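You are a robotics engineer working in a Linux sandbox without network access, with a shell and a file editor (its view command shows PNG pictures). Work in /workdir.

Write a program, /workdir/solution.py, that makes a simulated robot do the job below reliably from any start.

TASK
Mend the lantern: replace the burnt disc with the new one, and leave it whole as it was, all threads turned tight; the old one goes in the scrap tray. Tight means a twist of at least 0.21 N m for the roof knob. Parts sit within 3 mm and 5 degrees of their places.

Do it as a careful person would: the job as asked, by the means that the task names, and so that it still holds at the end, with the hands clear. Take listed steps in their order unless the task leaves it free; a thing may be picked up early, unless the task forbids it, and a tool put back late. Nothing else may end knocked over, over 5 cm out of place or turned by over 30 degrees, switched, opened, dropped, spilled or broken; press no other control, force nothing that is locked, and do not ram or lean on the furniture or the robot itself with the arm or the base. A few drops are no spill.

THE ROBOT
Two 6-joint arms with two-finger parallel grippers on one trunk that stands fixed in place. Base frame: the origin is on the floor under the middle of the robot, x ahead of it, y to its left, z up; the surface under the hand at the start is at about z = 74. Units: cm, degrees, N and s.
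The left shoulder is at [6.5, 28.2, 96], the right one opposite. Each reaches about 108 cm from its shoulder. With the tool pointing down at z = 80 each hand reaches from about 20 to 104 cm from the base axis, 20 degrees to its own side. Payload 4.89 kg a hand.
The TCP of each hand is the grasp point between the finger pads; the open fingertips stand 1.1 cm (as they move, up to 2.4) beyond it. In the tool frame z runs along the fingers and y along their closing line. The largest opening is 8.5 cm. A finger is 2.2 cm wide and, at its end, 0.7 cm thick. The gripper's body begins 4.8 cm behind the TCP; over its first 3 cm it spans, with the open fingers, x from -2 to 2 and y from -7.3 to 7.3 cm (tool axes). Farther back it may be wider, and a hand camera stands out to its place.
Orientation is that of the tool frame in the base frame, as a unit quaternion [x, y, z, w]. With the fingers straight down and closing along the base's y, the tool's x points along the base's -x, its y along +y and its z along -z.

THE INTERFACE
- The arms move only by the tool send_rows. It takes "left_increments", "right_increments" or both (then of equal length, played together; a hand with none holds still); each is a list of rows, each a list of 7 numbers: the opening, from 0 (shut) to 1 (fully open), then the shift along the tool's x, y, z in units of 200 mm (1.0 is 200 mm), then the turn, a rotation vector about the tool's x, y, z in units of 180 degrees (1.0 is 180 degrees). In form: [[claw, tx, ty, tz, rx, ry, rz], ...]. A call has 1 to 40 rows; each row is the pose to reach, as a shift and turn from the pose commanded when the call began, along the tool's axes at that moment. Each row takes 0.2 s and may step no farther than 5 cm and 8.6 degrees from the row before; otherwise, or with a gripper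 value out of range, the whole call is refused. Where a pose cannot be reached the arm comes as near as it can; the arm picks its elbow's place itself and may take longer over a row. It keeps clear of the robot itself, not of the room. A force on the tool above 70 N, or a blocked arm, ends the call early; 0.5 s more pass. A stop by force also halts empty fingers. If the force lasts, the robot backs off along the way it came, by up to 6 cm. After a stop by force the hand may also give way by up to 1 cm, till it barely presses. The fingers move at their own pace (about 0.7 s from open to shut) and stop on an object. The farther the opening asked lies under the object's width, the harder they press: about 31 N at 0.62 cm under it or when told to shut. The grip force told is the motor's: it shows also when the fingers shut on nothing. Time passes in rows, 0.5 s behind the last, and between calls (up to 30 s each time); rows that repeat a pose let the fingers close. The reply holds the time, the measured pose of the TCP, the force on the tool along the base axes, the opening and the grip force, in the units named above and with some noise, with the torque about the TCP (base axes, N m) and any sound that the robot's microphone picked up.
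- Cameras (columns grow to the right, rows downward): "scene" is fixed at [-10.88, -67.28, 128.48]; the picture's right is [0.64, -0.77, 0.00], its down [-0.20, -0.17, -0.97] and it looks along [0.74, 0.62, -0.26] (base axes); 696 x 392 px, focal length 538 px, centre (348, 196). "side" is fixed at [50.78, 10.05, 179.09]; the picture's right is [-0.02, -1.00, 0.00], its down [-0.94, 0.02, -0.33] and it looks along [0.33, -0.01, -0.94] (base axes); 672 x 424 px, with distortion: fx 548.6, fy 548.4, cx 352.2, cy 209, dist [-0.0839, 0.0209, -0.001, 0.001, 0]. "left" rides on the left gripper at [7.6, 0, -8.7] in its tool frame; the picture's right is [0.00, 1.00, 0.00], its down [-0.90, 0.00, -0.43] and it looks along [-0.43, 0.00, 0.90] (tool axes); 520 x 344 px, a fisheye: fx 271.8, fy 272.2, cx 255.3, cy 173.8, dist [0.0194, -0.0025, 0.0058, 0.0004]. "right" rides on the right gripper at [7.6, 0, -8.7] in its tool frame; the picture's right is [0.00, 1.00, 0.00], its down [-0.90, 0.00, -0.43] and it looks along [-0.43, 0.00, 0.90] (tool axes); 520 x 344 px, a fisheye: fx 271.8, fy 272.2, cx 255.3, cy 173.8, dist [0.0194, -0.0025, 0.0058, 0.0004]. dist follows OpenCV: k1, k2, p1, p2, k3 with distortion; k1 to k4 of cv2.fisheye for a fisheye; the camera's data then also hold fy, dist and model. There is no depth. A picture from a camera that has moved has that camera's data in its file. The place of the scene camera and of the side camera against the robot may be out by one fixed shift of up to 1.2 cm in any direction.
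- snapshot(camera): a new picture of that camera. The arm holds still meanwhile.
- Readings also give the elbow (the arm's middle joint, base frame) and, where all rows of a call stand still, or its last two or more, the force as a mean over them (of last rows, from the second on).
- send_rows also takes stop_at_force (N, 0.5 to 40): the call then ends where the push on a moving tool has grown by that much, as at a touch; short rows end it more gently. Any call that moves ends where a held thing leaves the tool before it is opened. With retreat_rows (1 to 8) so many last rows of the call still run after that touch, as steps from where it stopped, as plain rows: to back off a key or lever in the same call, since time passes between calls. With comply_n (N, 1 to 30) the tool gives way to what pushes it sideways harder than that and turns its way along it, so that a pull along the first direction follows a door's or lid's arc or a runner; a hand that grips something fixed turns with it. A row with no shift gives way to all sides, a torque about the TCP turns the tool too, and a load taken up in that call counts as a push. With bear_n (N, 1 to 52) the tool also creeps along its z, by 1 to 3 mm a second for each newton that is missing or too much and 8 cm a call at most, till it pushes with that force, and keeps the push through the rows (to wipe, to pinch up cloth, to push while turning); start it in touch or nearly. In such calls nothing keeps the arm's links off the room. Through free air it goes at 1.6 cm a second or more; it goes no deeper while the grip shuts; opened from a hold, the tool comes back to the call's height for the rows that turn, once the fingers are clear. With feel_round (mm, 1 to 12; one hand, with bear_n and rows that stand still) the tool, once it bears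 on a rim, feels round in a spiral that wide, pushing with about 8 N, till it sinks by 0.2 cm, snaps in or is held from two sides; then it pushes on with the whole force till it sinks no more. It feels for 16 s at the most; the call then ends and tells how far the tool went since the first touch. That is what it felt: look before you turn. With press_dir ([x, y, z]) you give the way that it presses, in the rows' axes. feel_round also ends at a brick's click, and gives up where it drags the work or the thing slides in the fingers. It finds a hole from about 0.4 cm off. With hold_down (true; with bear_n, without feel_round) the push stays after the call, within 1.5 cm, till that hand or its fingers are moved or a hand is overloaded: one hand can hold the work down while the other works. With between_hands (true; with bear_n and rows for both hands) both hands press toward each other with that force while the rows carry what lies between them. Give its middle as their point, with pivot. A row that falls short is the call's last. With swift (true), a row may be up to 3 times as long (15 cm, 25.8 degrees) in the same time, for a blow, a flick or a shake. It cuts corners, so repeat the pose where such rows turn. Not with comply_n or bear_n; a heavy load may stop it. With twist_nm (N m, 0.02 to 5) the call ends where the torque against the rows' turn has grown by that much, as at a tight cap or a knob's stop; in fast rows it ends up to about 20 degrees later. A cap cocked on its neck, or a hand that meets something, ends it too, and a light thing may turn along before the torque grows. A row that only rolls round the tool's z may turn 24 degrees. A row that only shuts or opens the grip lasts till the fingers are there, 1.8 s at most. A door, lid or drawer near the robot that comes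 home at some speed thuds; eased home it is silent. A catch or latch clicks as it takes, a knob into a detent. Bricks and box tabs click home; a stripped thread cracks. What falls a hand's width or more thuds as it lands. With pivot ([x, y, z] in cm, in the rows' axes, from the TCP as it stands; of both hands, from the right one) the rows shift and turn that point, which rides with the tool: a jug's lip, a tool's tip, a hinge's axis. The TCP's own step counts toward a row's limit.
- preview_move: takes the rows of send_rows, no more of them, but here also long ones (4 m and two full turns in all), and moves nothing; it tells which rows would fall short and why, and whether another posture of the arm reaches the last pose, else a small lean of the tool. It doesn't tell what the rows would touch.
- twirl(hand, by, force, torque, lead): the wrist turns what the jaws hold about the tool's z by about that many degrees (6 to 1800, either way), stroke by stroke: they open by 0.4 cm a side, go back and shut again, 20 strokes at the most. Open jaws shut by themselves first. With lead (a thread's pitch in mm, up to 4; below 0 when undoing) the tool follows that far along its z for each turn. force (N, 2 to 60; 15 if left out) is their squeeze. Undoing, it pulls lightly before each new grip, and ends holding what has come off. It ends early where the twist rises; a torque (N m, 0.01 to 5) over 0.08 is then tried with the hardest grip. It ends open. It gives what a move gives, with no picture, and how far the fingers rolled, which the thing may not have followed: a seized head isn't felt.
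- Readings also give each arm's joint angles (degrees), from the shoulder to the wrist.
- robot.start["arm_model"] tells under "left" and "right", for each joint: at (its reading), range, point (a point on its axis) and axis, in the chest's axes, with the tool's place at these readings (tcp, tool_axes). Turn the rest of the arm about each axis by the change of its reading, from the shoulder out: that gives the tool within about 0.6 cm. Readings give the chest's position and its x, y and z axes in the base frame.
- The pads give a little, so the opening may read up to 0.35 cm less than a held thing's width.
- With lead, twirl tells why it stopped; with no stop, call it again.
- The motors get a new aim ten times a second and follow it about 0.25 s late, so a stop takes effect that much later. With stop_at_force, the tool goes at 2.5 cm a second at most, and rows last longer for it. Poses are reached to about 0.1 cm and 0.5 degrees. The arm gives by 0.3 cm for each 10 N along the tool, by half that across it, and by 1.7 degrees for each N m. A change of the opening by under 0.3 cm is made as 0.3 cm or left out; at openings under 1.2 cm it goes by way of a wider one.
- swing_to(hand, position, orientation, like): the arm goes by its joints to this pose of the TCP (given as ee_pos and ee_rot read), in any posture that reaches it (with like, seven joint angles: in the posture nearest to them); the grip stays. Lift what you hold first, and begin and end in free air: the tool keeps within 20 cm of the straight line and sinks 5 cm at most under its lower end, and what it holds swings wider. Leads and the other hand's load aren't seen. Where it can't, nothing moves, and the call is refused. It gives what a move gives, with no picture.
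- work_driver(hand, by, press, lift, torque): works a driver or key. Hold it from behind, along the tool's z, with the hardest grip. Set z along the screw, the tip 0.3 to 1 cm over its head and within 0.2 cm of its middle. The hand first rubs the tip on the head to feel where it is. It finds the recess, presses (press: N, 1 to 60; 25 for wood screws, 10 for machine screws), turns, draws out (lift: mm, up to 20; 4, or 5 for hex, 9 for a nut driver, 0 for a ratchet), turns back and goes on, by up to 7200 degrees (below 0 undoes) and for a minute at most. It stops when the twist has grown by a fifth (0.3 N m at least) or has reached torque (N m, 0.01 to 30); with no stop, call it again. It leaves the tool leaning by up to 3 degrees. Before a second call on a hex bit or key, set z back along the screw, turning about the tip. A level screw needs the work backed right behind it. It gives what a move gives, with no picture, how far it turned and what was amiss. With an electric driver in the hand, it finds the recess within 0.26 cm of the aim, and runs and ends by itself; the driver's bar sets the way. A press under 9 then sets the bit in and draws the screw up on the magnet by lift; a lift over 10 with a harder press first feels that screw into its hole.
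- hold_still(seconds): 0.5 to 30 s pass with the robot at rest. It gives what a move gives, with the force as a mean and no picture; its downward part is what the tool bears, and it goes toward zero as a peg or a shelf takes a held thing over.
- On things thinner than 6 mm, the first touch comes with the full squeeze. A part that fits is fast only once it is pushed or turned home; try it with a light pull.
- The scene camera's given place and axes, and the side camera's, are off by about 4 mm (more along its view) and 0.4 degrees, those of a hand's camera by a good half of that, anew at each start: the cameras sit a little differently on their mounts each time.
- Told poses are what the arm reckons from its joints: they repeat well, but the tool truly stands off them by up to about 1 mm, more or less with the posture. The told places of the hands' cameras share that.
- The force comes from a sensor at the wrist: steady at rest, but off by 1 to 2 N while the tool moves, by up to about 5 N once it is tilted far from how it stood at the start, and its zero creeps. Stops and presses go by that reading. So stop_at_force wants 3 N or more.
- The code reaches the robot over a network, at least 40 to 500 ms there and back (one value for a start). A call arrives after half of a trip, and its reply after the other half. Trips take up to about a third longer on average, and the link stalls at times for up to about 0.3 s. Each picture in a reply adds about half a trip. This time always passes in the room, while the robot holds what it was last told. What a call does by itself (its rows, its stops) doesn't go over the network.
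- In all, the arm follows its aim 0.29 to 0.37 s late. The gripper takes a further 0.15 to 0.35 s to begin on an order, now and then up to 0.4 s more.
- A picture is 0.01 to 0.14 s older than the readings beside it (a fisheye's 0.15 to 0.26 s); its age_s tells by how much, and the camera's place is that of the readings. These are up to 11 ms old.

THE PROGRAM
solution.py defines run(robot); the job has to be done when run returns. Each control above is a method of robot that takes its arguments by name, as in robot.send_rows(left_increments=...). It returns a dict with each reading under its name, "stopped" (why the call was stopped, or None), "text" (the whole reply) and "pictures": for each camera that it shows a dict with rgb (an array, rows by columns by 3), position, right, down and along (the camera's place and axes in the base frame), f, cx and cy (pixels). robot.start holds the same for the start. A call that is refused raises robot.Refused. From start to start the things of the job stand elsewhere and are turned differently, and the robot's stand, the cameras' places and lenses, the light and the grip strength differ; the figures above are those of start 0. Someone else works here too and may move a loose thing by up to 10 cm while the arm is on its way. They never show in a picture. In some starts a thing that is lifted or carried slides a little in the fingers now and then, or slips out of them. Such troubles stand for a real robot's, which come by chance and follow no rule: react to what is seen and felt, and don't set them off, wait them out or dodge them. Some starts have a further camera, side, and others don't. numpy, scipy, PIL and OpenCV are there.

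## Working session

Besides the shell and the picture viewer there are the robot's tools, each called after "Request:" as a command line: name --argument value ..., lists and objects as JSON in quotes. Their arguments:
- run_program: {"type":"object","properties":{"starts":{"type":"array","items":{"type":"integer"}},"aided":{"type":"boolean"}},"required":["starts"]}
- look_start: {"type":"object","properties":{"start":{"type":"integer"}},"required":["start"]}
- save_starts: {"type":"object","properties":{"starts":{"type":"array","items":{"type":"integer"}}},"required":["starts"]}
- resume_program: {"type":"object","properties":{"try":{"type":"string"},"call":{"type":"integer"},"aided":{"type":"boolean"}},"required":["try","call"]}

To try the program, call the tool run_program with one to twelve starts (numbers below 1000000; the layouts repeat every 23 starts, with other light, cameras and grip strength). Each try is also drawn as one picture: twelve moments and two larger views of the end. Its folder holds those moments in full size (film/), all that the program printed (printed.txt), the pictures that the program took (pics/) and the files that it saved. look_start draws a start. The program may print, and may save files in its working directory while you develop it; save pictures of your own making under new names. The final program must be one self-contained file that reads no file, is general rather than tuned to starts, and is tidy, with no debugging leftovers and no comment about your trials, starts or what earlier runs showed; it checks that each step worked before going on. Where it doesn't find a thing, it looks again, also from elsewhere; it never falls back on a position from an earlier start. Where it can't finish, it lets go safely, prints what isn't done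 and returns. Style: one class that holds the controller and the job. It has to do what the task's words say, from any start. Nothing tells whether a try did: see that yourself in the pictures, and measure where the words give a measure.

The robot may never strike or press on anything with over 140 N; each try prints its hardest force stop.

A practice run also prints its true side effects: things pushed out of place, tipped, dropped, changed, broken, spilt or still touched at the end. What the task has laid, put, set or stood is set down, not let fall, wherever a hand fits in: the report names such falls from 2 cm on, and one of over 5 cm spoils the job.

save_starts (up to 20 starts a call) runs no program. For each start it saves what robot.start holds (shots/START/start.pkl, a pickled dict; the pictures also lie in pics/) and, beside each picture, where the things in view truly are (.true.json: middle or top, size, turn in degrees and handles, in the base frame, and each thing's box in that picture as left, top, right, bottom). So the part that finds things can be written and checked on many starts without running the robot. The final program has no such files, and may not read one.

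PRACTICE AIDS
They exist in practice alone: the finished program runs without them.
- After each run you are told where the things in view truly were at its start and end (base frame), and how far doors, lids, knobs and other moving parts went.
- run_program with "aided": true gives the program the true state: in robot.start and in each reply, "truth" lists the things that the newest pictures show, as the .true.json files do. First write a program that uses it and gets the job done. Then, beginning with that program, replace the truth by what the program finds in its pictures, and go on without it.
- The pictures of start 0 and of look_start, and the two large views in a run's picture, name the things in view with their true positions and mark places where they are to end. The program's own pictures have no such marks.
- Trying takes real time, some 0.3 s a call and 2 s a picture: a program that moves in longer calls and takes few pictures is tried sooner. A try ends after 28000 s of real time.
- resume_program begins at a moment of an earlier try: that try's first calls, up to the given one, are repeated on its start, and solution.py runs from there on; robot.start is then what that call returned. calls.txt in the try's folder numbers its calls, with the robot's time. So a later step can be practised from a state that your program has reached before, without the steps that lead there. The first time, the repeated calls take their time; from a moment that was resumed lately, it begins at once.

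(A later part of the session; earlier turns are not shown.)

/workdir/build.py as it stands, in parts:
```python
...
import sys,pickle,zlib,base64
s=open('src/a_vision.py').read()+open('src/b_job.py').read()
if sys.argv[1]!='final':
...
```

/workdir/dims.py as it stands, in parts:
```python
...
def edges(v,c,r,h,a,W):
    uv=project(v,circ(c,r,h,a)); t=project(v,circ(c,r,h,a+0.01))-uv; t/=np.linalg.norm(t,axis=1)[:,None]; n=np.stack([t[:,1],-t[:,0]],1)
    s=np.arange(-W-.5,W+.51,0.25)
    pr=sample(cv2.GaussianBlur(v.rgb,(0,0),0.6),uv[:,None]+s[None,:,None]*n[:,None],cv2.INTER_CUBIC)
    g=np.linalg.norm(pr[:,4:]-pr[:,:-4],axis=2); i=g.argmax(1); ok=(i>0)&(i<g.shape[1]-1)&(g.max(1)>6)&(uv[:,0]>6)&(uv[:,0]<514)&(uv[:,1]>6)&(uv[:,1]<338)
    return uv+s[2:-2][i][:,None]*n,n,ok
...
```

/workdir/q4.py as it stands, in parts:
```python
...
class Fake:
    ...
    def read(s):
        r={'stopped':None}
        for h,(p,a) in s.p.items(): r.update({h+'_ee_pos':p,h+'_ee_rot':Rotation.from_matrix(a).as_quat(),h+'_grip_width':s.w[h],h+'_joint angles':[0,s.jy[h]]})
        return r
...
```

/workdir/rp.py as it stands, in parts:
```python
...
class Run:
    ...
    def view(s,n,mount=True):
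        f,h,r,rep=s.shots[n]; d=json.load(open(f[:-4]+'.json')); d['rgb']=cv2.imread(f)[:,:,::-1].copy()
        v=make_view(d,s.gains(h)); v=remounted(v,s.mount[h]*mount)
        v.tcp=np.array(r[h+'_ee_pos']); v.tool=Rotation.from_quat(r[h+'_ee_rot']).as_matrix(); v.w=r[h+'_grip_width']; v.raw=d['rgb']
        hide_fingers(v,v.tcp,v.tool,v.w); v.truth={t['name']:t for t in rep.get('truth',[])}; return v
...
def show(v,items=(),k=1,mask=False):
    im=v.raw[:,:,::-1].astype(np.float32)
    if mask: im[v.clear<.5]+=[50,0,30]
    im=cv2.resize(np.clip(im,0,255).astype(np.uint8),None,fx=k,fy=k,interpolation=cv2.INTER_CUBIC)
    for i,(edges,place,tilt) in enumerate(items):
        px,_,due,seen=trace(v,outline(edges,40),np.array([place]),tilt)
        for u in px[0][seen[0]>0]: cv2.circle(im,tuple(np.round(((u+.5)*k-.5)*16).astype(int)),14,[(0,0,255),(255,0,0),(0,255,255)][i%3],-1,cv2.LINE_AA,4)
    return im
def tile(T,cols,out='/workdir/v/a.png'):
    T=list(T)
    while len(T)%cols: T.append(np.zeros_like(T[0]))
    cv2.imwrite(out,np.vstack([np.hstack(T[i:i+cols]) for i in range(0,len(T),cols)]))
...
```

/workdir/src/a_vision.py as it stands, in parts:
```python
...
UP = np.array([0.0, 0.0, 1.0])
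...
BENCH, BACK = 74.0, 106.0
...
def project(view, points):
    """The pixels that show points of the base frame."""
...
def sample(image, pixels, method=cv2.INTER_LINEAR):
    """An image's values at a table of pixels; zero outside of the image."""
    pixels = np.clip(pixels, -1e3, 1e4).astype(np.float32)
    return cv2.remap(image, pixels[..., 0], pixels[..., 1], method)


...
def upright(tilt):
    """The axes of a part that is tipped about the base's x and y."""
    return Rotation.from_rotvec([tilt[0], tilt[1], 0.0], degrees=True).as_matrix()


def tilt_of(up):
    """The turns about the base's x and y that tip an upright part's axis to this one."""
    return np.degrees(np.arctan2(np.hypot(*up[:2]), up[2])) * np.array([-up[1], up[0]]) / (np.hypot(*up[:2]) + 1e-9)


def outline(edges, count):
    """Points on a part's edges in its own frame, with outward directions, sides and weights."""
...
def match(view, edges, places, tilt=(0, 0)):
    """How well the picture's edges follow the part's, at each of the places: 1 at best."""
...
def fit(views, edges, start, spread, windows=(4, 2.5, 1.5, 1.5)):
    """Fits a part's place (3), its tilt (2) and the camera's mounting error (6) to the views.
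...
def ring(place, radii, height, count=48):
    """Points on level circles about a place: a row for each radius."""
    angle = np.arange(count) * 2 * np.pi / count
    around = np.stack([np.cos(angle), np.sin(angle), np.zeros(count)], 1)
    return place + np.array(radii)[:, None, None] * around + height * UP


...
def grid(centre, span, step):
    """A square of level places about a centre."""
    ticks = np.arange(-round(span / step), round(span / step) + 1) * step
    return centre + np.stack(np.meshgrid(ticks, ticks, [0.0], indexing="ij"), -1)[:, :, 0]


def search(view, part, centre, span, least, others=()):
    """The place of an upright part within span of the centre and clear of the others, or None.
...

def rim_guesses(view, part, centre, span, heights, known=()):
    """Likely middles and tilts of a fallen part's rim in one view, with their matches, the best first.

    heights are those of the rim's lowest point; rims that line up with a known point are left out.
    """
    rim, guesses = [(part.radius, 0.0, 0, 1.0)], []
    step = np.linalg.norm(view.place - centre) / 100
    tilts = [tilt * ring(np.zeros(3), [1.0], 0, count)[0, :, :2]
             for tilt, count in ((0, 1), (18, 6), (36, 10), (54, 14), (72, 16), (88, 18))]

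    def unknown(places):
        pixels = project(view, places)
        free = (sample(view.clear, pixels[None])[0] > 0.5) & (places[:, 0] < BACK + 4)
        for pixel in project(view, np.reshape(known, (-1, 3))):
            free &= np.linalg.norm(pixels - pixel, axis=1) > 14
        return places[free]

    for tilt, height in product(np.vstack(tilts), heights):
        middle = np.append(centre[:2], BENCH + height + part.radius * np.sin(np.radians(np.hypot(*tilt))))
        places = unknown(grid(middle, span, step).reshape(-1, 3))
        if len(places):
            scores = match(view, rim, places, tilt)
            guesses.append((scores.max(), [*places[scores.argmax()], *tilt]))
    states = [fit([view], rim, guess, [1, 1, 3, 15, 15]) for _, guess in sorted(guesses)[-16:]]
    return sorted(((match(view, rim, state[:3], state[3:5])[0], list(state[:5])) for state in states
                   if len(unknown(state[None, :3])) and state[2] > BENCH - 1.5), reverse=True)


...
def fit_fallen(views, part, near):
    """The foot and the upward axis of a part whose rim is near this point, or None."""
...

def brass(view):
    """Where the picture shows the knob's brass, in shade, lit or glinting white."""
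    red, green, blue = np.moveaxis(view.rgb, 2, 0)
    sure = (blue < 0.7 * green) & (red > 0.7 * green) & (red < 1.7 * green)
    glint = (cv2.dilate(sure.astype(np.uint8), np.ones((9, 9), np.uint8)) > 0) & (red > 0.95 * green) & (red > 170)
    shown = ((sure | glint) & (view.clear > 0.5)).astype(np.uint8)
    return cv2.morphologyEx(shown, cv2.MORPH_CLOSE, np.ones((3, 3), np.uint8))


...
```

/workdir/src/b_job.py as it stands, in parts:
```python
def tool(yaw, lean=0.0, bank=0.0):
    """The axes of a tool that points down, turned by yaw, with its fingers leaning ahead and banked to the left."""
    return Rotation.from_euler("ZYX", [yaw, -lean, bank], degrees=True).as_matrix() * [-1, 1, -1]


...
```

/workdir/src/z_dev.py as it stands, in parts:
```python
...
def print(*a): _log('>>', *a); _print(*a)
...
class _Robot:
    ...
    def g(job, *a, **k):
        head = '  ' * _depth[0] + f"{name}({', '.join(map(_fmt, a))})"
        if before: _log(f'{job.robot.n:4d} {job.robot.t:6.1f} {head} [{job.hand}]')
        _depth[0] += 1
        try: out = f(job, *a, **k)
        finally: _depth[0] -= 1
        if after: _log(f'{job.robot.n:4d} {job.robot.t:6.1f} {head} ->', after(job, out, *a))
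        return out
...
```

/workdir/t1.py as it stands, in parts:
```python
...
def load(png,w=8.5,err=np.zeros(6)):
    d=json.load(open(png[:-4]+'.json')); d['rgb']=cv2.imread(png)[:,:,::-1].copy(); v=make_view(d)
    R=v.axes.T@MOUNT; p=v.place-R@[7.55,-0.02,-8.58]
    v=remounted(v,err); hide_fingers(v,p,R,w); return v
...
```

```bash
cd /workdir && cat > ds.py <<'EOF'
"""dataset of fallen parts: overview + close views; and of false leads"""
from rp import *
NAMES={'knob':'roof knob','roof':'lantern roof','globe':'lantern globe'}
def cases(pat='017_*'):
    pos,neg=[],[]
    for d in sorted(glob.glob('runs/'+pat)):
        name=d.split('/')[-1]; r=Run(name); L=r.text.split('\n'); shots=sorted(r.shots); first=None
        for i,l in enumerate(L):
            if l.startswith('SAMPLE'):
                nm=' '.join(l.split()[1:-1]); n=int(l.split()[-1]); m=re.search(r'TRUE (\[.*?\]).*yaw (\S+) tilt (\d+)',L[i-1])
                nxt=[int(x.split()[0]) for x in L[i+1:i+6] if x[:4].strip().isdigit()][0]
                pos.append(dict(run=name,part=nm,over=n,close=[s for s in shots if n<s<=nxt][:3],mid=np.array(eval(m[1])),tilt=int(m[3]),yaw=float(m[2])))
            m=re.search(r'^\s*(\d+)\s+\S+\s+inspect\((.*?), \[(.*?)\]\) -> (None|mid \[(.*?)\] tilt (\S+)).*?(TRUE (\[.*?\]).*tilt (\d+))?$',l)
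            if m:
                n=int(m[1]); near=np.array(m[3].split(),float); close=[s for s in shots if s<=n][-3:]
                if close[0]<n-5: close=close[1:]
                if m[8] is None:
                    if m[5] and float(m[6])>179: pos.append(dict(run=name,part=m[2],over=[s for s in shots if s<close[0]][-1],close=close,mid=np.array(m[5].split(),float),tilt=180,yaw=0))
                    continue
                t=np.array(eval(m[8]))
                if np.linalg.norm((t-near)[:2])>12: neg.append(dict(run=name,part=m[2],close=close,near=near,hit=m[4]!='None'))
                elif int(m[9])<2 and m[2]!='knob': pos.append(dict(run=name,part=m[2],over=[s for s in shots if s<close[0]][-1],close=close,mid=t,tilt=0,yaw=0))
    return pos,neg
_runs={}
def run(n):
    if n not in _runs: _runs[n]=Run(n)
    return _runs[n]
if __name__=='__main__':
    pos,neg=cases(); pickle.dump((pos,neg),open('ds.pkl','wb'))
    for i,p in enumerate(pos): print(i,p['run'][-2:],p['part'],p['over'],p['close'],p['mid'],p['tilt'])
    print(len(neg),sum(n['hit'] for n in neg))
EOF
python3 ds.py
```

```text
0 46 medium louvre 136 [138, 140, 142] [80.  32.4 77.8] 40
1 46 large louvre 177 [179, 181, 183] [77.6 19.9 78. ] 33
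2 46 large louvre 297 [299, 301, 303] [68.7 19.6 75.3] 180
3 46 large louvre 324 [326, 328, 330] [69.2 18.9 75.3] 0
4 46 medium louvre 357 [359, 361, 363] [70.6 55.  75.3] 0
5 46 medium louvre 378 [380, 382, 384] [68.2 59.  75.3] 0
6 46 globe 429 [431, 433, 435] [63.7 80.7 80.2] 90
7 47 small louvre 108 [110, 112, 114] [71.6 38.5 75.7] 135
8 47 small louvre 213 [215, 217, 219] [79.3 47.7 75.3] 0
9 47 large louvre 245 [247, 249, 251] [77.14  8.3  75.55] 180
10 47 large louvre 264 [266, 268, 270] [74.2  5.  75.3] 0
11 47 burnt disc 279 [281, 283, 285] [73.  20.3 75.1] 2
12 47 small louvre 371 [373, 375, 377] [79.2 48.  75.7] 135
13 48 small louvre 177 [179, 181, 183] [80.4 45.9 75.3] 0
14 48 large louvre 202 [204, 206, 208] [89.2 -0.6 75.3] 180
15 48 large louvre 251 [253, 255, 257] [ 70.1 -11.4  75.3] 0
16 48 new disc 287 [289, 291, 293] [70.2 14.2 74.9] 0
17 48 medium louvre 381 [383, 385, 387] [65.9 52.  75.3] 180
18 48 medium louvre 408 [410, 412, 414] [57.   4.1 75.3] 0
19 48 medium louvre 431 [433, 435, 437] [72.37  8.17 75.57] 180
20 48 medium louvre 450 [452, 454, 456] [57.   4.2 75.3] 0
21 48 small louvre 483 [485, 487, 489] [82.9 32.6 75.5] 3
22 48 roof 560 [562, 564, 566] [62.4 27.8 75.3] 0
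23 50 knob 54 [56, 58, 60] [90.9 38.9 75.1] 180
24 50 roof 180 [182, 184, 186] [71.2 20.7 75.3] 0
25 50 globe 195 [197, 199, 201] [75.6 50.6 78.7] 180
26 50 small louvre 226 [228, 230, 232] [97.2 37.2 75.3] 0
27 50 new disc 289 [291, 293, 295] [89.2  2.  75.6] 7
28 50 large louvre 351 [353, 355, 357] [73.29 10.09 75.51] 180
29 50 large louvre 370 [372, 374, 376] [72.5  2.9 75.3] 0
30 50 large louvre 389 [391, 393, 395] [71.2 -2.1 75.3] 180
31 50 large louvre 416 [418, 420, 422] [72.1  2.9 75.3] 0
32 50 large louvre 432 [434, 436, 438] [73.9 10.2 75.6] 4
33 50 roof 583 [585, 587, 589] [69.37 20.49 75.51] 180
34 50 roof 602 [604, 606, 608] [61.  23.2 75.3] 0
35 50 burnt disc 664 [666, 668, 670] [ 61.1 -10.   74.9] 0
36 51 burnt disc 167 [169, 171, 173] [77.4  7.2 77.5] 26
37 51 large louvre 226 [228, 230, 232] [77.1 11.8 78. ] 34
38 51 medium louvre 289 [291, 293, 295] [66.47 42.29 75.56] 180
39 51 medium louvre 308 [310, 312, 314] [65.8 42.2 75.3] 0
40 51 globe 359 [361, 363, 365] [64.5 71.6 80.2] 90
41 52 medium louvre 94 [96, 98, 100] [76.5 31.  75.3] 180
42 52 medium louvre 126 [128, 130, 132] [66.  50.6 75.3] 0
43 52 burnt disc 155 [157, 159, 161] [76.1  5.4 74.9] 0
44 52 large louvre 201 [203, 205, 207] [76.5 21.7 77.9] 32
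45 52 large louvre 246 [248, 250, 252] [69.  18.2 75.3] 0
46 52 large louvre 262 [264, 266, 268] [77.6 20.2 78. ] 33
47 52 roof 385 [387, 389, 391] [60.34 33.98 75.53] 180
48 52 roof 404 [406, 408, 410] [60.9 33.8 75.3] 0
49 53 globe 118 [120, 122, 124] [62.4 70.7 78.7] 0
50 53 large louvre 207 [209, 211, 213] [66.1 12.7 75.3] 0
51 53 large louvre 228 [230, 232, 234] [65.71 13.05 75.55] 180
52 53 large louvre 247 [249, 251, 253] [69.4 13.9 75.3] 0
53 53 medium louvre 284 [286, 288, 290] [63.8 48.8 75.3] 0
54 53 medium louvre 305 [307, 309, 311] [63.31 48.65 75.52] 180
55 53 medium louvre 324 [326, 328, 330] [66.  46.2 75.3] 0
56 53 medium louvre 347 [349, 351, 353] [74.7  38.79 75.55] 180
57 53 medium louvre 366 [368, 370, 372] [65.9 46.1 75.3] 0
58 53 roof 434 [436, 438, 440] [65.6 28.1 75.3] 0
59 53 burnt disc 520 [523, 525, 527] [71.2 -5.5 74.9] 0
60 54 roof 103 [105, 107, 109] [74.  22.2 75.3] 0
61 55 small louvre 92 [94, 96, 98] [85.3 52.3 75.3] 0
62 55 large louvre 117 [119, 121, 123] [63.4 22.6 75.3] 180
63 55 large louvre 149 [151, 153, 155] [69.1 24.  75.3] 0
64 55 large louvre 198 [200, 202, 204] [69.  24.6 75.3] 180
65 55 large louvre 225 [227, 229, 231] [69.5 23.8 75.3] 0
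66 55 medium louvre 259 [261, 263, 265] [69.4 54.  75.7] 144
67 55 medium louvre 286 [288, 290, 292] [69.  54.7 75.3] 0
68 55 medium louvre 309 [311, 313, 315] [79.3 43.3 75.3] 0
69 55 small louvre 340 [342, 344, 346] [85.3 43.7 75.5] 3
70 55 roof 419 [421, 423, 425] [64.3 38.7 75.3] 0
71 56 globe 77 [79, 81, 83] [86.  19.9 83. ] 0
72 57 small louvre 130 [132, 134, 136] [72.9 41.6 75.3] 0
73 57 medium louvre 145 [147, 149, 151] [77.1 22.3 75.3] 180
74 57 medium louvre 177 [179, 181, 183] [76.  29.3 75.3] 0
75 57 burnt disc 202 [204, 206, 208] [79.8  0.2 77.6] 25
76 57 new disc 253 [255, 257, 259] [73.9  5.6 74.9] 0
77 57 new disc 276 [278, 280, 282] [74.   5.  74.9] 0
78 57 medium louvre 327 [329, 331, 333] [76.1 29.  75.3] 180
79 57 medium louvre 354 [356, 358, 360] [75.8 29.  75.3] 0
80 57 small louvre 392 [394, 396, 398] [79.7 22.8 75.3] 0
81 57 globe 428 [430, 432, 434] [64.6 66.4 80.2] 90
115 44
```

```bash
cd /workdir && cat > d1.py <<'EOF'
from ds import *
pos,neg=pickle.load(open('ds.pkl','rb'))
T=[]
for i in map(int,sys.argv[1:]):
    p=pos[i]; r=run(p['run'])
    for n in [p['over']]+p['close'][:2]:
        im=show(r.view(n)); cv2.putText(im,f"{i} {p['part']} {p['tilt']}",(5,15),0,.5,(0,255,255)); T.append(im)
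tile(T,3)
EOF
python3 d1.py 6 81 12 1
```

```text
(no output)
```

View /workdir/v/a.png

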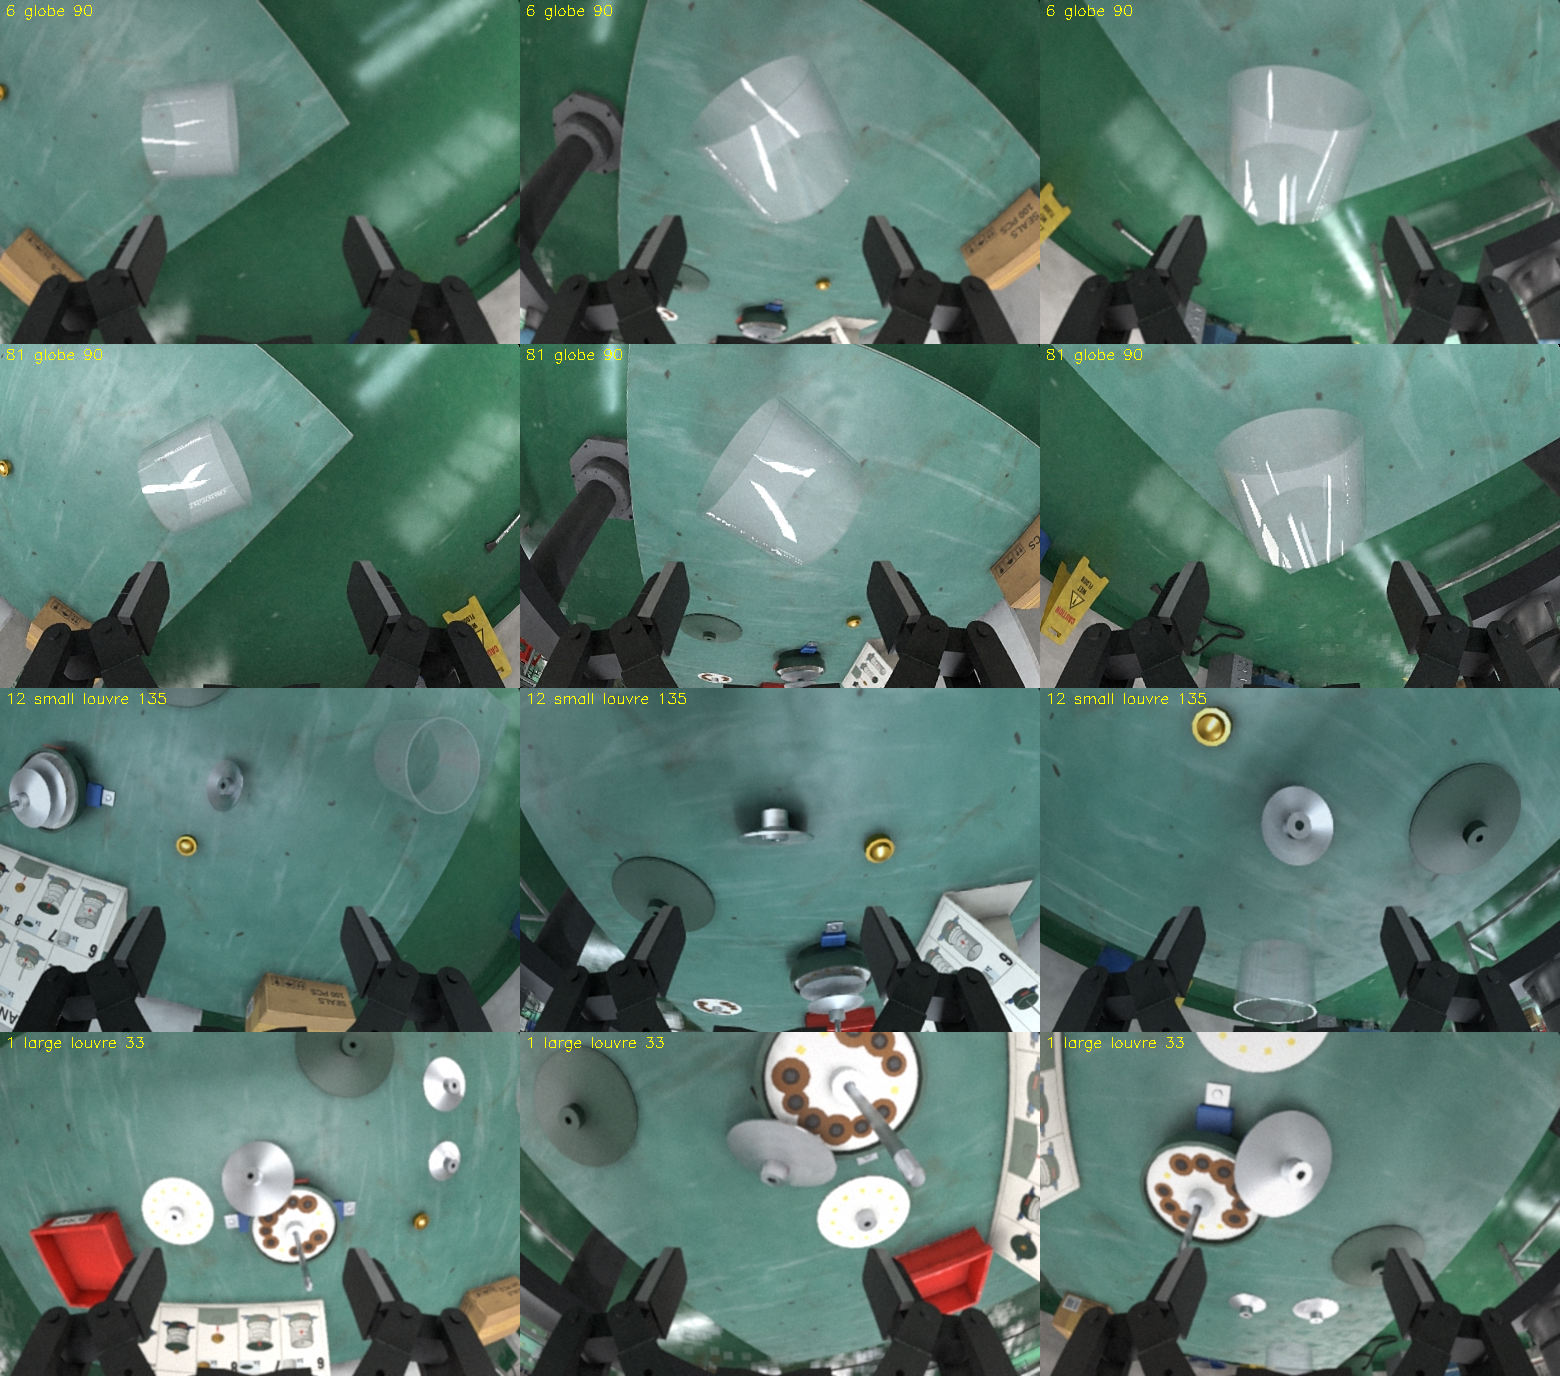

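```bash
cd /workdir && cat > d2.py <<'EOF'
from ds import *
import time
from multiprocessing import Pool
cv2.setNumThreads(1)
pos,neg=pickle.load(open('ds.pkl','rb'))
def rims(part): return [e[:2]+(0,1.0) for e in part.edges if e[0]==part.radius][:1+(part.kind=='globe')]
def openness(view,places,tilt):
    ray=np.atleast_2d(places)-view.place
    return np.abs(ray@upright(tilt)[:,2])/np.linalg.norm(ray,axis=1)
def one(a):
    kind,i=a; c=(pos if kind=='p' else neg)[i]; part=PARTS[c['part']]; r=run(c['run']); views=[r.view(n) for n in c['close']]
    near=c['mid'] if kind=='p' else c['near']; t=time.time(); o=fit_fallen(views,part,near)
    if o is None: return kind,i,c['part'],None
    foot,up=o; mid=foot+part.edges[0][1]*up; rim=[(part.radius,0,0,1.)]
    sc=[match(v,rim,mid,tilt_of(up))[0] for v in views]; op=[openness(v,mid,tilt_of(up))[0] for v in views]
    return kind,i,c['part'],c.get('tilt'),np.round(np.hypot(*tilt_of(up))),np.array(sc),np.array(op),mid,'low %.1f'%(mid[2]-74-part.radius*np.hypot(*up[:2])),'%.1fs'%(time.time()-t)
jobs=[('p',i) for i,p in enumerate(pos) if p['part']!='knob' and (p['tilt'] not in (0,180) or i%4==0)]+[('n',i) for i,n in enumerate(neg) if n['hit'] and len(n['close'])==3 and n['part']!='globe']
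with Pool(2) as P:
    for o in P.imap(one,jobs): print(*o,flush=True)
EOF
OMP_NUM_THREADS=1 python3 d2.py
```

```text
p 0 medium louvre 40 39.0 [0.97 0.72 0.9 ] [0.85 0.36 0.87] [80.5  32.   76.92] low 0.1 8.4s
p 1 large louvre 33 32.0 [0.71 0.94 0.85] [0.5  0.82 0.95] [78.27 20.34 77.01] low 0.2 9.3s
p 4 medium louvre 0 0.0 [0.95 0.98 0.96] [0.84 0.84 0.84] [70.66 55.09 74.17] low 0.1 7.8s
p 6 globe None
p 7 small louvre 135 137.0 [0.97 0.89 0.66] [0.81 0.61 0.2 ] [72.36 38.93 76.52] low 0.1 7.1s
p 8 small louvre 0 0.0 [0.93 0.97 0.92] [0.83 0.84 0.84] [79.27 47.78 74.2 ] low 0.2 7.4s
p 11 burnt disc 2 2.0 [0.89 0.92 0.93] [0.85 0.84 0.82] [73.   20.42 74.48] low 0.3 7.5s
p 12 small louvre 135 137.0 [0.66 0.96 0.92] [0.19 0.9  0.7 ] [79.15 47.2  76.55] low 0.1 7.5s
p 16 new disc 0 0.0 [0.99 0.99 0.99] [0.84 0.83 0.84] [70.21 14.15 74.32] low 0.3 6.9s
p 20 medium louvre 0 0.0 [0.96 0.99 0.97] [0.84 0.84 0.84] [57.06  4.18 74.19] low 0.2 7.1s
p 21 small louvre 3 3.0 [0.88 0.97 0.85] [0.87 0.82 0.87] [82.93 32.53 74.4 ] low 0.2 6.6s
p 24 roof 0 1.0 [0.79 0.7  0.87] [0.85 0.83 0.85] [71.13 20.81 74.18] low 0.1 6.6s
p 27 new disc 7 6.0 [0.94 0.99 0.99] [0.78 0.54 0.82] [89.15  2.07 74.95] low 0.3 6.8s
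p 28 large louvre 180 180.0 [0.98 0.99 0.98] [0.85 0.84 0.84] [73.28 10.09 76.56] low 2.5 7.2s
p 32 large louvre 4 3.0 [0.96 0.99 0.97] [0.83 0.88 0.84] [73.85 10.3  74.44] low 0.1 8.3s
p 36 burnt disc 26 25.0 [0.97 0.86 0.99] [0.56 0.92 0.88] [77.64  7.49 76.95] low 0.4 9.2s
p 37 large louvre 34 34.0 [0.74 0.87 0.87] [0.5  0.79 0.95] [77.73 12.02 77.1 ] low 0.2 9.3s
p 40 globe None
p 44 large louvre 32 32.0 [0.78 0.86 0.69] [0.55 0.76 0.98] [77.03 21.88 76.93] low 0.2 8.3s
p 46 large louvre 33 33.0 [0.66 0.85 0.65] [0.51 0.81 0.95] [78.16 20.54 77.01] low 0.2 8.1s
p 48 roof 0 1.0 [0.85 0.87 0.86] [0.84 0.85 0.85] [60.93 33.7  74.22] low 0.1 6.2s
p 52 large louvre 0 0.0 [0.96 0.98 0.97] [0.84 0.84 0.84] [69.39 13.89 74.18] low 0.1 7.7s
p 56 medium louvre 180 179.0 [0.98 0.98 0.99] [0.86 0.82 0.85] [74.7 38.8 76.6] low 2.6 6.8s
p 60 roof 0 1.0 [0.73 0.75 0.83] [0.84 0.95 0.85] [73.88 22.22 74.25] low 0.1 6.6s
p 64 large louvre 180 179.0 [0.99 0.99 0.98] [0.82 0.83 0.83] [68.98 24.63 76.64] low 2.6 7.5s
p 66 medium louvre 144 146.0 [0.79 0.99 0.96] [0.37 0.98 0.66] [69.69 53.35 76.67] low 0.2 8.4s
p 68 medium louvre 0 1.0 [0.97 0.98 0.97] [0.85 0.85 0.84] [79.32 43.32 74.2 ] low 0.2 8.4s
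p 69 small louvre 3 3.0 [0.86 0.96 0.88] [0.88 0.83 0.86] [85.29 43.61 74.38] low 0.2 7.8s
p 72 small louvre 0 0.0 [0.96 0.97 0.9 ] [0.84 0.84 0.84] [72.96 41.62 74.15] low 0.1 8.0s
p 75 burnt disc 25 23.0 [0.86 0.88 0.88] [0.58 0.98 0.83] [80.03  0.5  77.02] low 0.6 8.4s
p 76 new disc 0 0.0 [0.87 0.99 0.98] [0.84 0.84 0.84] [73.92  5.6  74.25] low 0.2 6.9s
p 80 small louvre 0 0.0 [0.97 0.96 0.94] [0.84 0.84 0.84] [79.78 22.78 74.17] low 0.2 6.8s
p 81 globe 90 52.0 [0.02 0.8  0.74] [0.86 0.   0.  ] [68.42 70.42 85.95] low 7.1 8.0s
n 0 large louvre None 57.0 [0.98 0.48 0.84] [0.   0.17 0.03] [102.5   18.06  78.47] low -0.0 8.1s
n 1 large louvre None 65.0 [0.98 0.47 0.54] [0.   0.09 0.2 ] [103.63  23.99  78.51] low -0.3 8.1s
n 21 small louvre None 55.0 [0.27 0.74 1.  ] [0.28 0.07 0.  ] [99.72 29.14 76.93] low 0.1 7.8s
n 24 small louvre None 122.0 [0.43 0.36 0.82] [0.06 0.16 0.  ] [100.96  10.58  76.2 ] low -0.8 7.4s
n 27 small louvre None 55.0 [0.35 0.78 0.98] [0.25 0.07 0.  ] [99.86 29.65 76.7 ] low -0.2 7.9s
n 28 small louvre None 126.0 [0.33 0.35 0.98] [0.21 0.23 0.01] [99.53 27.36 77.11] low 0.3 7.3s
n 31 small louvre None 59.0 [0.36 0.99 0.79] [0.19 0.   0.08] [100.04  27.21  76.88] low -0.1 7.4s
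n 36 small louvre None 79.0 [0.96 0.33 0.97] [0.01 0.38 0.01] [109.04  -7.8   76.8 ] low -0.6 4.8s
n 37 small louvre None 150.0 [0.21 0.75 0.92] [0.17 0.   0.03] [ 94.82 -13.14  82.71] low 7.0 7.7s
n 40 small louvre None 60.0 [0.41 0.99 0.64] [0.19 0.   0.08] [99.95 28.56 77.03] low 0.0 7.6s
n 41 small louvre None 70.0 [0.89 0.29 0.42] [0.   0.18 0.07] [100.42  32.94  77.21] low -0.1 7.8s
n 44 small louvre None 60.0 [0.33 0.99 0.61] [0.2  0.   0.08] [99.91 28.4  77.1 ] low 0.1 8.1s
```

```bash
cd /workdir && cat > d3.py <<'EOF'
from ds import *
pos,neg=pickle.load(open('ds.pkl','rb'))
E=[(6.2,-4.75,0,1.),(6.2,4.75,0,1.)]
T=[]
for i in (6,40,81):
    p=pos[i]; r=run(p['run'])
    for n in [p['over']]+p['close']:
        v=r.view(n); res=[]
        span=22 if n==p['over'] else 4; step=np.linalg.norm(v.place-p['mid'])/100
        places=grid(np.array([*p['mid'][:2],80.2]),span,step).reshape(-1,3)
        for a in np.radians(np.arange(0,180,7.5)):
            tilt=90*np.array([np.cos(a),np.sin(a)]); s=match(v,E,places,tilt); res.append((s.max(),[*places[s.argmax()],*tilt]))
        res=sorted(res)[::-1][:8]
        st=[fit([v],E,g,[1,1,.1,5,5]) for _,g in res]; out=sorted([(match(v,E,s[:3],s[3:5])[0],list(s[:5])) for s in st])[::-1]
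        print(i,n,[ (round(float(s),2),round(float(np.linalg.norm(g[:3]-p['mid'])),1)) for s,g in res[:4]],'|',[(round(float(s),2),round(float(np.linalg.norm(g[:3]-p['mid'])),1)) for s,g in out[:5]],upright(out[0][1][3:])[:,2])
        T.append(show(v,[(E,np.array(out[0][1][:3]),out[0][1][3:])]))
tile([cv2.resize(t,None,fx=.75,fy=.75,interpolation=cv2.INTER_AREA) for t in T],4)
EOF
python3 d3.py
```

```text
6 429 [(0.4, 0.3), (0.34, 4.7), (0.32, 1.3), (0.28, 4.3)] | [(0.5, 0.2), (0.35, 4.8), (0.3, 1.3), (0.3, 21.3), (0.29, 4.3)] [ 0.82 -0.58  0.  ]
6 431 [(0.37, 0.2), (0.31, 0.7), (0.27, 1.7), (0.25, 1.9)] | [(0.46, 0.1), (0.32, 0.6), (0.29, 1.6), (0.25, 1.8), (0.24, 1.3)] [ 0.82 -0.57  0.  ]
6 433 [(0.42, 0.2), (0.39, 0.5), (0.31, 2.1), (0.31, 1.1)] | [(0.55, 0.1), (0.53, 0.2), (0.32, 2.1), (0.3, 1.0), (0.29, 1.3)] [ 0.82 -0.57 -0.01]
6 435 [(0.36, 0.0), (0.25, 2.1), (0.19, 4.6), (0.18, 2.8)] | [(0.54, 0.2), (0.26, 2.1), (0.19, 1.4), (0.18, 2.8), (0.17, 0.7)] [ 0.82 -0.57  0.  ]
40 359 [(0.43, 0.0), (0.35, 4.6), (0.31, 4.8), (0.31, 1.6)] | [(0.54, 0.1), (0.36, 1.4), (0.35, 4.5), (0.3, 10.1), (0.3, 11.5)] [ 0.82 -0.58  0.01]
40 361 [(0.43, 0.0), (0.36, 0.4), (0.33, 0.8), (0.29, 5.3)] | [(0.53, 0.0), (0.44, 0.3), (0.32, 0.7), (0.29, 5.3), (0.26, 1.8)] [ 0.81 -0.58  0.  ]
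40 363 [(0.48, 0.0), (0.42, 0.9), (0.27, 0.4), (0.27, 1.4)] | [(0.61, 0.1), (0.42, 0.8), (0.31, 5.2), (0.28, 1.4), (0.24, 4.5)] [ 0.82 -0.57 -0.  ]
40 365 [(0.44, 0.0), (0.37, 2.0), (0.21, 3.1), (0.2, 2.8)] | [(0.54, 0.0), (0.36, 1.9), (0.2, 3.3), (0.19, 2.8), (0.18, 3.0)] [ 0.82 -0.58  0.  ]
81 428 [(0.36, 0.3), (0.35, 1.0), (0.33, 1.8), (0.33, 11.7)] | [(0.51, 0.2), (0.36, 1.1), (0.35, 0.6), (0.33, 1.8), (0.31, 11.4)] [ 0.91 -0.42  0.01]
81 430 [(0.36, 0.2), (0.31, 1.4), (0.24, 1.4), (0.23, 3.0)] | [(0.42, 0.0), (0.28, 1.3), (0.27, 1.4), (0.24, 4.3), (0.23, 3.0)] [ 0.91 -0.43  0.  ]
81 432 [(0.44, 0.0), (0.34, 0.2), (0.25, 2.7), (0.24, 1.6)] | [(0.55, 0.1), (0.43, 0.2), (0.27, 1.6), (0.25, 4.1), (0.24, 2.6)] [ 0.9  -0.43  0.  ]
81 434 [(0.32, 1.0), (0.26, 0.9), (0.2, 4.0), (0.2, 2.8)] | [(0.36, 0.9), (0.32, 0.9), (0.24, 2.6), (0.22, 3.5), (0.21, 4.0)] [ 0.91 -0.4   0.01]
```

View /workdir/v/a.png

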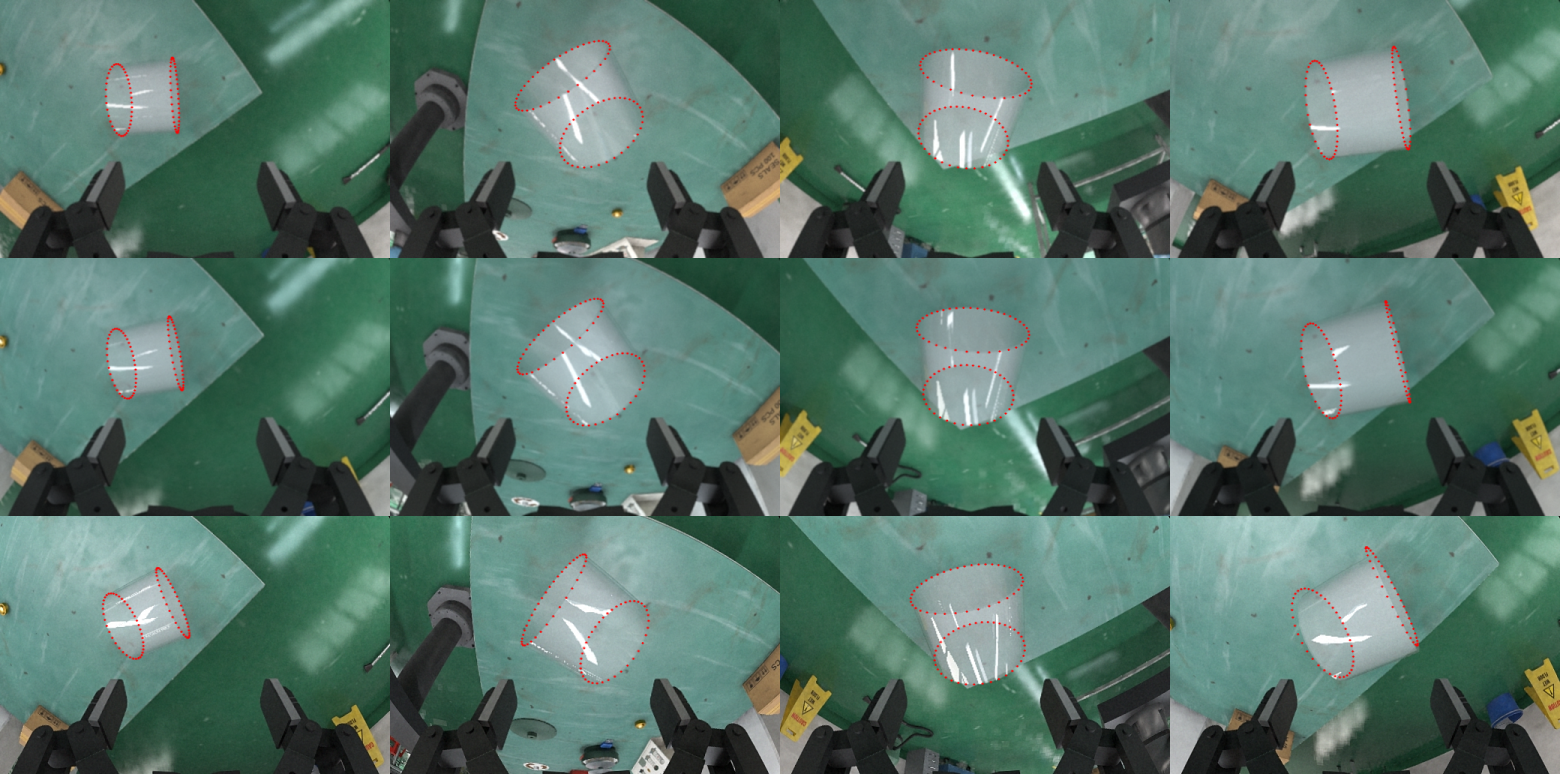

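```bash
cd /workdir && python3 - <<'EOF'
import re
s=open('src/a_vision.py').read()
a=s.index('def rim_guesses'); b=s.index('def brass')
new='''def rims(part):
    """The circles by which a fallen part is known, about their middle: a plate's rim, or both of the globe's."""
    half = part.height / 2 * (part.kind == "globe")
    return [(part.radius, height, 0, 1.0) for height in sorted({-half, half})]


def rim_match(view, part, places, tilt):
    """How well the picture shows a part's rims; the globe's are faint, and one seen edge-on could be any line."""
    rays = np.atleast_2d(places) - view.place
    openness = np.abs(rays @ upright(tilt)[:, 2]) / np.linalg.norm(rays, axis=1)
    return match(view, rims(part), places, tilt) * (1.45 if part.kind == "globe" else np.minimum(openness / 0.45, 1))


def rim_guesses(view, part, centre, span, heights, known=()):
    """Likely middles and tilts of a fallen part's rims in one view, with their matches, the best first.

    heights are those of the rims' lowest point; rims that line up with a known point are left out.
    """
    step, guesses = np.linalg.norm(view.place - centre) / 100, []
    tilts = [tilt * ring(np.zeros(3), [1.0], 0, count)[0, :, :2]
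             for tilt, count in ((0, 1), (18, 6), (36, 10), (54, 14), (72, 16), (90, 21))]

    def unknown(places):
        pixels = project(view, places)
        free = (sample(view.clear, pixels[None])[0] > 0.5) & (places[:, 0] < BACK)
        for pixel in project(view, np.reshape(known, (-1, 3))):
            free &= np.linalg.norm(pixels - pixel, axis=1) > 14
        return places[free]

    for tilt, height in product(np.vstack(tilts), heights):
        lowest = (outline(rims(part), 40)[0] @ upright(tilt)[2]).min()
        places = unknown(grid(np.append(centre[:2], BENCH + height - lowest), span, step).reshape(-1, 3))
        if len(places):
            scores = rim_match(view, part, places, tilt)
            guesses.append((scores.max(), [*places[scores.argmax()], *tilt]))
    states = [fit([view], rims(part), guess, [1, 1, 2, 15, 15]) for _, guess in sorted(guesses)[-16:]]
    return sorted(((rim_match(view, part, state[:3], state[3:5])[0], list(state[:5])) for state in states
                   if len(unknown(state[None, :3])) and state[2] > BENCH - 1.5), reverse=True)


def spot_fallen(view, part, centre, known):
    """Points that may be the middle of a fallen part's rims, the nearest to the centre first."""
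    spots = []
    for agreement, state in rim_guesses(view, part, centre, 22, (0.1, 2.6, 9), known):
        if agreement > 0.55 and all(np.linalg.norm(project(view, state[:3]) - project(view, spot)) > 14
                                    for spot in spots):
            spots.append(np.array(state[:3]))
    return sorted(spots[:3], key=lambda spot: np.linalg.norm(spot - centre))


def fit_fallen(views, part, near):
    """The foot and the upward axis of a part whose rims are near this point and show in two views, or None."""
    fits = []
    for view in views:
        for _, guess in rim_guesses(view, part, near, 4, (0.1, 2.4, 4.4, 7, 10, 13))[:4]:
            state = fit(views, rims(part), guess, [1, 1, 1, 10, 10], (8, 5, 3, 2, 1.5))
            scores = sorted(rim_match(other, part, state[:3], state[3:5])[0] for other in views)
            if scores[-2] > 0.5:
                fits.append((sum(scores), list(state[:5])))
    if not fits:
        return None
    state = np.array(max(fits)[1])
    middle, axis = state[:3], upright(state[3:])[:, 2]
    if part.kind == "globe":
        up = axis * np.copysign(1, axis[2])
        return middle - part.height / 2 * up, up

    def marks_seen(up):
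        foot = middle - part.edges[0][1] * up
        return sum(match(view, [(radius, height * ((view.place - foot) @ up > 0), 0, 1.0)
                                for radius, height, _, _ in part.edges[-2:]], foot, tilt_of(up))[0] for view in views)

    up = max(axis, -axis, key=marks_seen)
    return middle - part.edges[0][1] * up, up


'''
open('src/a_vision.py','w').write(s[:a]+new+s[b:])
EOF
cat > d4.py <<'EOF'
from ds import *
import time
from multiprocessing import Pool
cv2.setNumThreads(1)
pos,neg=pickle.load(open('ds.pkl','rb'))
def one(a):
    kind,i=a; c=(pos if kind=='p' else neg)[i]; part=PARTS[c['part']]; r=run(c['run']); views=[r.view(n) for n in c['close']]
    near=c['mid'] if kind=='p' else c['near']; t=time.time(); o=fit_fallen(views,part,near); t1=time.time()
    txt='None'
    if o is not None:
        foot,up=o; m=foot+part.height/2*up; rm=m if part.kind=='globe' else foot+part.edges[0][1]*up
        txt=f"tilt {np.hypot(*tilt_of(up)):.0f} err {m-near} {np.array([rim_match(v,part,rm,tilt_of(up))[0] for v in views])}"
    if kind=='p':
        v=r.view(c['over']); known=[r.rod+5*UP]
        for nm,p in PARTS.items():
            tt=v.truth.get(NAMES.get(nm,nm))
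            if tt and nm!=c['part']: known+=[np.array(tt['centre'])+s*p.height/2*UP for s in (-1,1)]
        ray=v.tool[:,2]; centre=v.tcp+ray*(74-v.tcp[2])/ray[2]
        g=rim_guesses(v,part,centre,22,(0.1,2.6,9),known); seen=[]
        for sc,st in g:
            if all(np.linalg.norm(project(v,st[:3])-project(v,q))>14 for _,q in seen): seen.append((sc,np.array(st[:3])))
        txt+=' | '+' '.join('%.2f%s'%(sc,'*' if np.linalg.norm((q-near)[:2])<4 else '') for sc,q in seen[:4])
    return kind,i,c['part'],c.get('tilt'),txt,'%.0f+%.0fs'%(t1-t,time.time()-t1)
jobs=[('p',i) for i,p in enumerate(pos) if p['part']!='knob' and (p['tilt'] not in (0,180) or i%7==0 or p['part'] in('globe',) or (p['part']=='roof' and p['tilt']))]+[('n',i) for i,n in enumerate(neg) if n['hit'] and i%2==0]
with Pool(2) as P:
    for o in P.imap(one,jobs):
        if o[0]=='p' or o[4]!='None': print(*o,flush=True)
EOF
OMP_NUM_THREADS=1 timeout 570 python3 d4.py; python3 - <<'EOF'
import json,glob
for s in (0,1,2,3):
    for f in glob.glob(f'/workdir/shots/{s}/*scene*.true.json')+glob.glob(f'/workdir/shots/{s}/pics/*scene*.true.json'):
        d=json.load(open(f)); d=d if isinstance(d,list) else d.get('things',d)
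        print(s,[(t['name'],t.get('centre'),t.get('size'),t.get('yaw')) for t in d if not any(k in t['name'] for k in ('louvre','disc','knob','globe','roof'))])
EOF
```

```text
p 0 medium louvre 40 tilt 39 err [ 0.07  0.1  -0.07] [0.97 0.57 0.91] | 0.87* 8+11s
p 1 large louvre 33 tilt 32 err [ 0.19  0.15 -0.1 ] [0.71 0.94 0.85] | 0.88* 0.65* 0.58 0.57* 8+12s
p 6 globe 90 tilt 90 err [-0.06  0.13  0.01] [0.67 0.77 0.78] | 0.96 0.78 0.69 0.52 15+24s
p 7 small louvre 135 tilt 137 err [0.1  0.15 0.05] [0.97 0.89 0.3 ] | 0.88* 0.74 0.50 7+10s
p 11 burnt disc 2 tilt 2 err [0.03 0.12 0.28] [0.89 0.92 0.93] | 0.92* 0.67 7+12s
p 12 small louvre 135 tilt 137 err [-0.01 -0.08  0.08] [0.27 0.96 0.92] | 0.63 0.60 0.60 0.46 7+11s
p 14 large louvre 180 tilt 179 err [-0.   -0.01  0.25] [0.99 0.99 0.99] | 0.99* 7+12s
p 21 small louvre 3 tilt 3 err [-0.   -0.02 -0.05] [0.88 0.97 0.85] | 0.92* 0.59 6+9s
p 25 globe 180 tilt 0 err [-0.02 -0.03  9.52] [1.04 1.04 1.05] | 0.86* 0.72 0.70 0.69 14+22s
p 27 new disc 7 tilt 6 err [-0.04 -0.03  0.25] [0.94 0.99 0.99] | 0.98* 0.56 0.54 7+12s
p 28 large louvre 180 tilt 179 err [-0.  0.  0.] [0.98 0.99 0.98] | 0.99 0.99* 8+14s
p 32 large louvre 4 tilt 4 err [-0.04  0.03 -0.11] [0.96 0.99 0.97] | 0.97* 8+13s
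p 33 roof 180 tilt 180 err [ 0. -0.  0.] [0.74 0.82 0.8 ] | 0.66* 0.62 0.53 8+12s
p 35 burnt disc 0 tilt 0 err [-0.    0.    0.27] [0.99 0.99 0.99] | 0.99* 0.54 8+17s
p 36 burnt disc 26 tilt 25 err [-0.03  0.02  0.28] [0.97 0.86 0.99] | 0.89* 9+14s
p 37 large louvre 34 tilt 33 err [ 0.08  0.01 -0.02] [0.74 0.87 0.87] | 0.83* 0.70 0.63 0.60 10+14s
p 40 globe 90 tilt 90 err [ 0.03  0.02 -0.01] [0.74 0.86 0.78] | 0.89 0.85 0.79* 0.79 17+28s
p 42 medium louvre 0 tilt 1 err [ 0.05  0.03 -0.09] [0.96 0.98 0.95] | 0.97* 0.53 8+15s
p 44 large louvre 32 tilt 32 err [ 0.01  0.01 -0.07] [0.78 0.86 0.68] | 0.79* 0.71 0.63 0.63 10+13s
p 46 large louvre 33 tilt 33 err [ 0.07  0.06 -0.11] [0.66 0.85 0.65] | 0.87* 0.65 0.63 0.62 9+13s
p 47 roof 180 tilt 180 err [-0. -0. -0.] [0.85 0.77 0.81] | 0.64* 0.55 0.43 8+11s
p 49 globe 0 tilt 0 err [-0.11  0.04  0.02] [0.74 0.81 0.96] | 1.08 1.06 1.00 0.89* 15+33s
p 56 medium louvre 180 tilt 179 err [ 0. -0.  0.] [0.98 0.98 0.99] | 0.99* 0.92 9+14s
p 63 large louvre 0 tilt 0 err [-0.02 -0.03 -0.08] [0.98 0.99 0.98] | 0.99* 0.68 0.64 10+15s
p 66 medium louvre 144 tilt 146 err [ 0.05 -0.11  0.11] [0.66 0.99 0.96] | 0.87* 0.66 0.60 9+14s
p 69 small louvre 3 tilt 3 err [-0.02 -0.04 -0.07] [0.86 0.96 0.88] | 0.81* 0.73 8+11s
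p 70 roof 0 tilt 1 err [-0.05 -0.02 -0.02] [0.89 0.89 0.9 ] | 0.92* 0.63 0.59 8+14s
p 71 globe 0 tilt 0 err [0.03 0.11 0.01] [0.7  0.95 0.96] | 0.79 0.71* 0.61* 0.61 12+24s
p 75 burnt disc 25 tilt 23 err [0.02 0.01 0.25] [0.86 0.88 0.88] | 0.86* 9+13s
p 77 new disc 0 tilt 1 err [ 0.02 -0.    0.26] [0.87 0.99 0.98] | 0.98* 0.85 8+14s
p 81 globe 90 tilt 90 err [ 0.05 -0.04 -0.03] [0.61 0.79 0.84] | 0.98 0.63 0.55 0.54* 16+26s
n 12 globe None tilt 74 err [ 4.06 -2.31 -0.07] [0.54 0.04 0.6 ] 17+0s
n 20 globe None tilt 78 err [ 3.24 -0.5  -5.34] [0.67 0.08 0.61] 17+0s
n 104 globe None tilt 52 err [ 0.14 -0.62  1.04] [0.17 0.83 0.71] 17+0s
0 [('scrap tray', None, [16.4, 16.4], -90.0)]
1 [('scrap tray', None, [16.4, 16.4], -90.0)]
2 [('scrap tray', None, [16.4, 16.4], -90.0)]
3 [('scrap tray', None, [16.4, 16.4], -90.0)]
```

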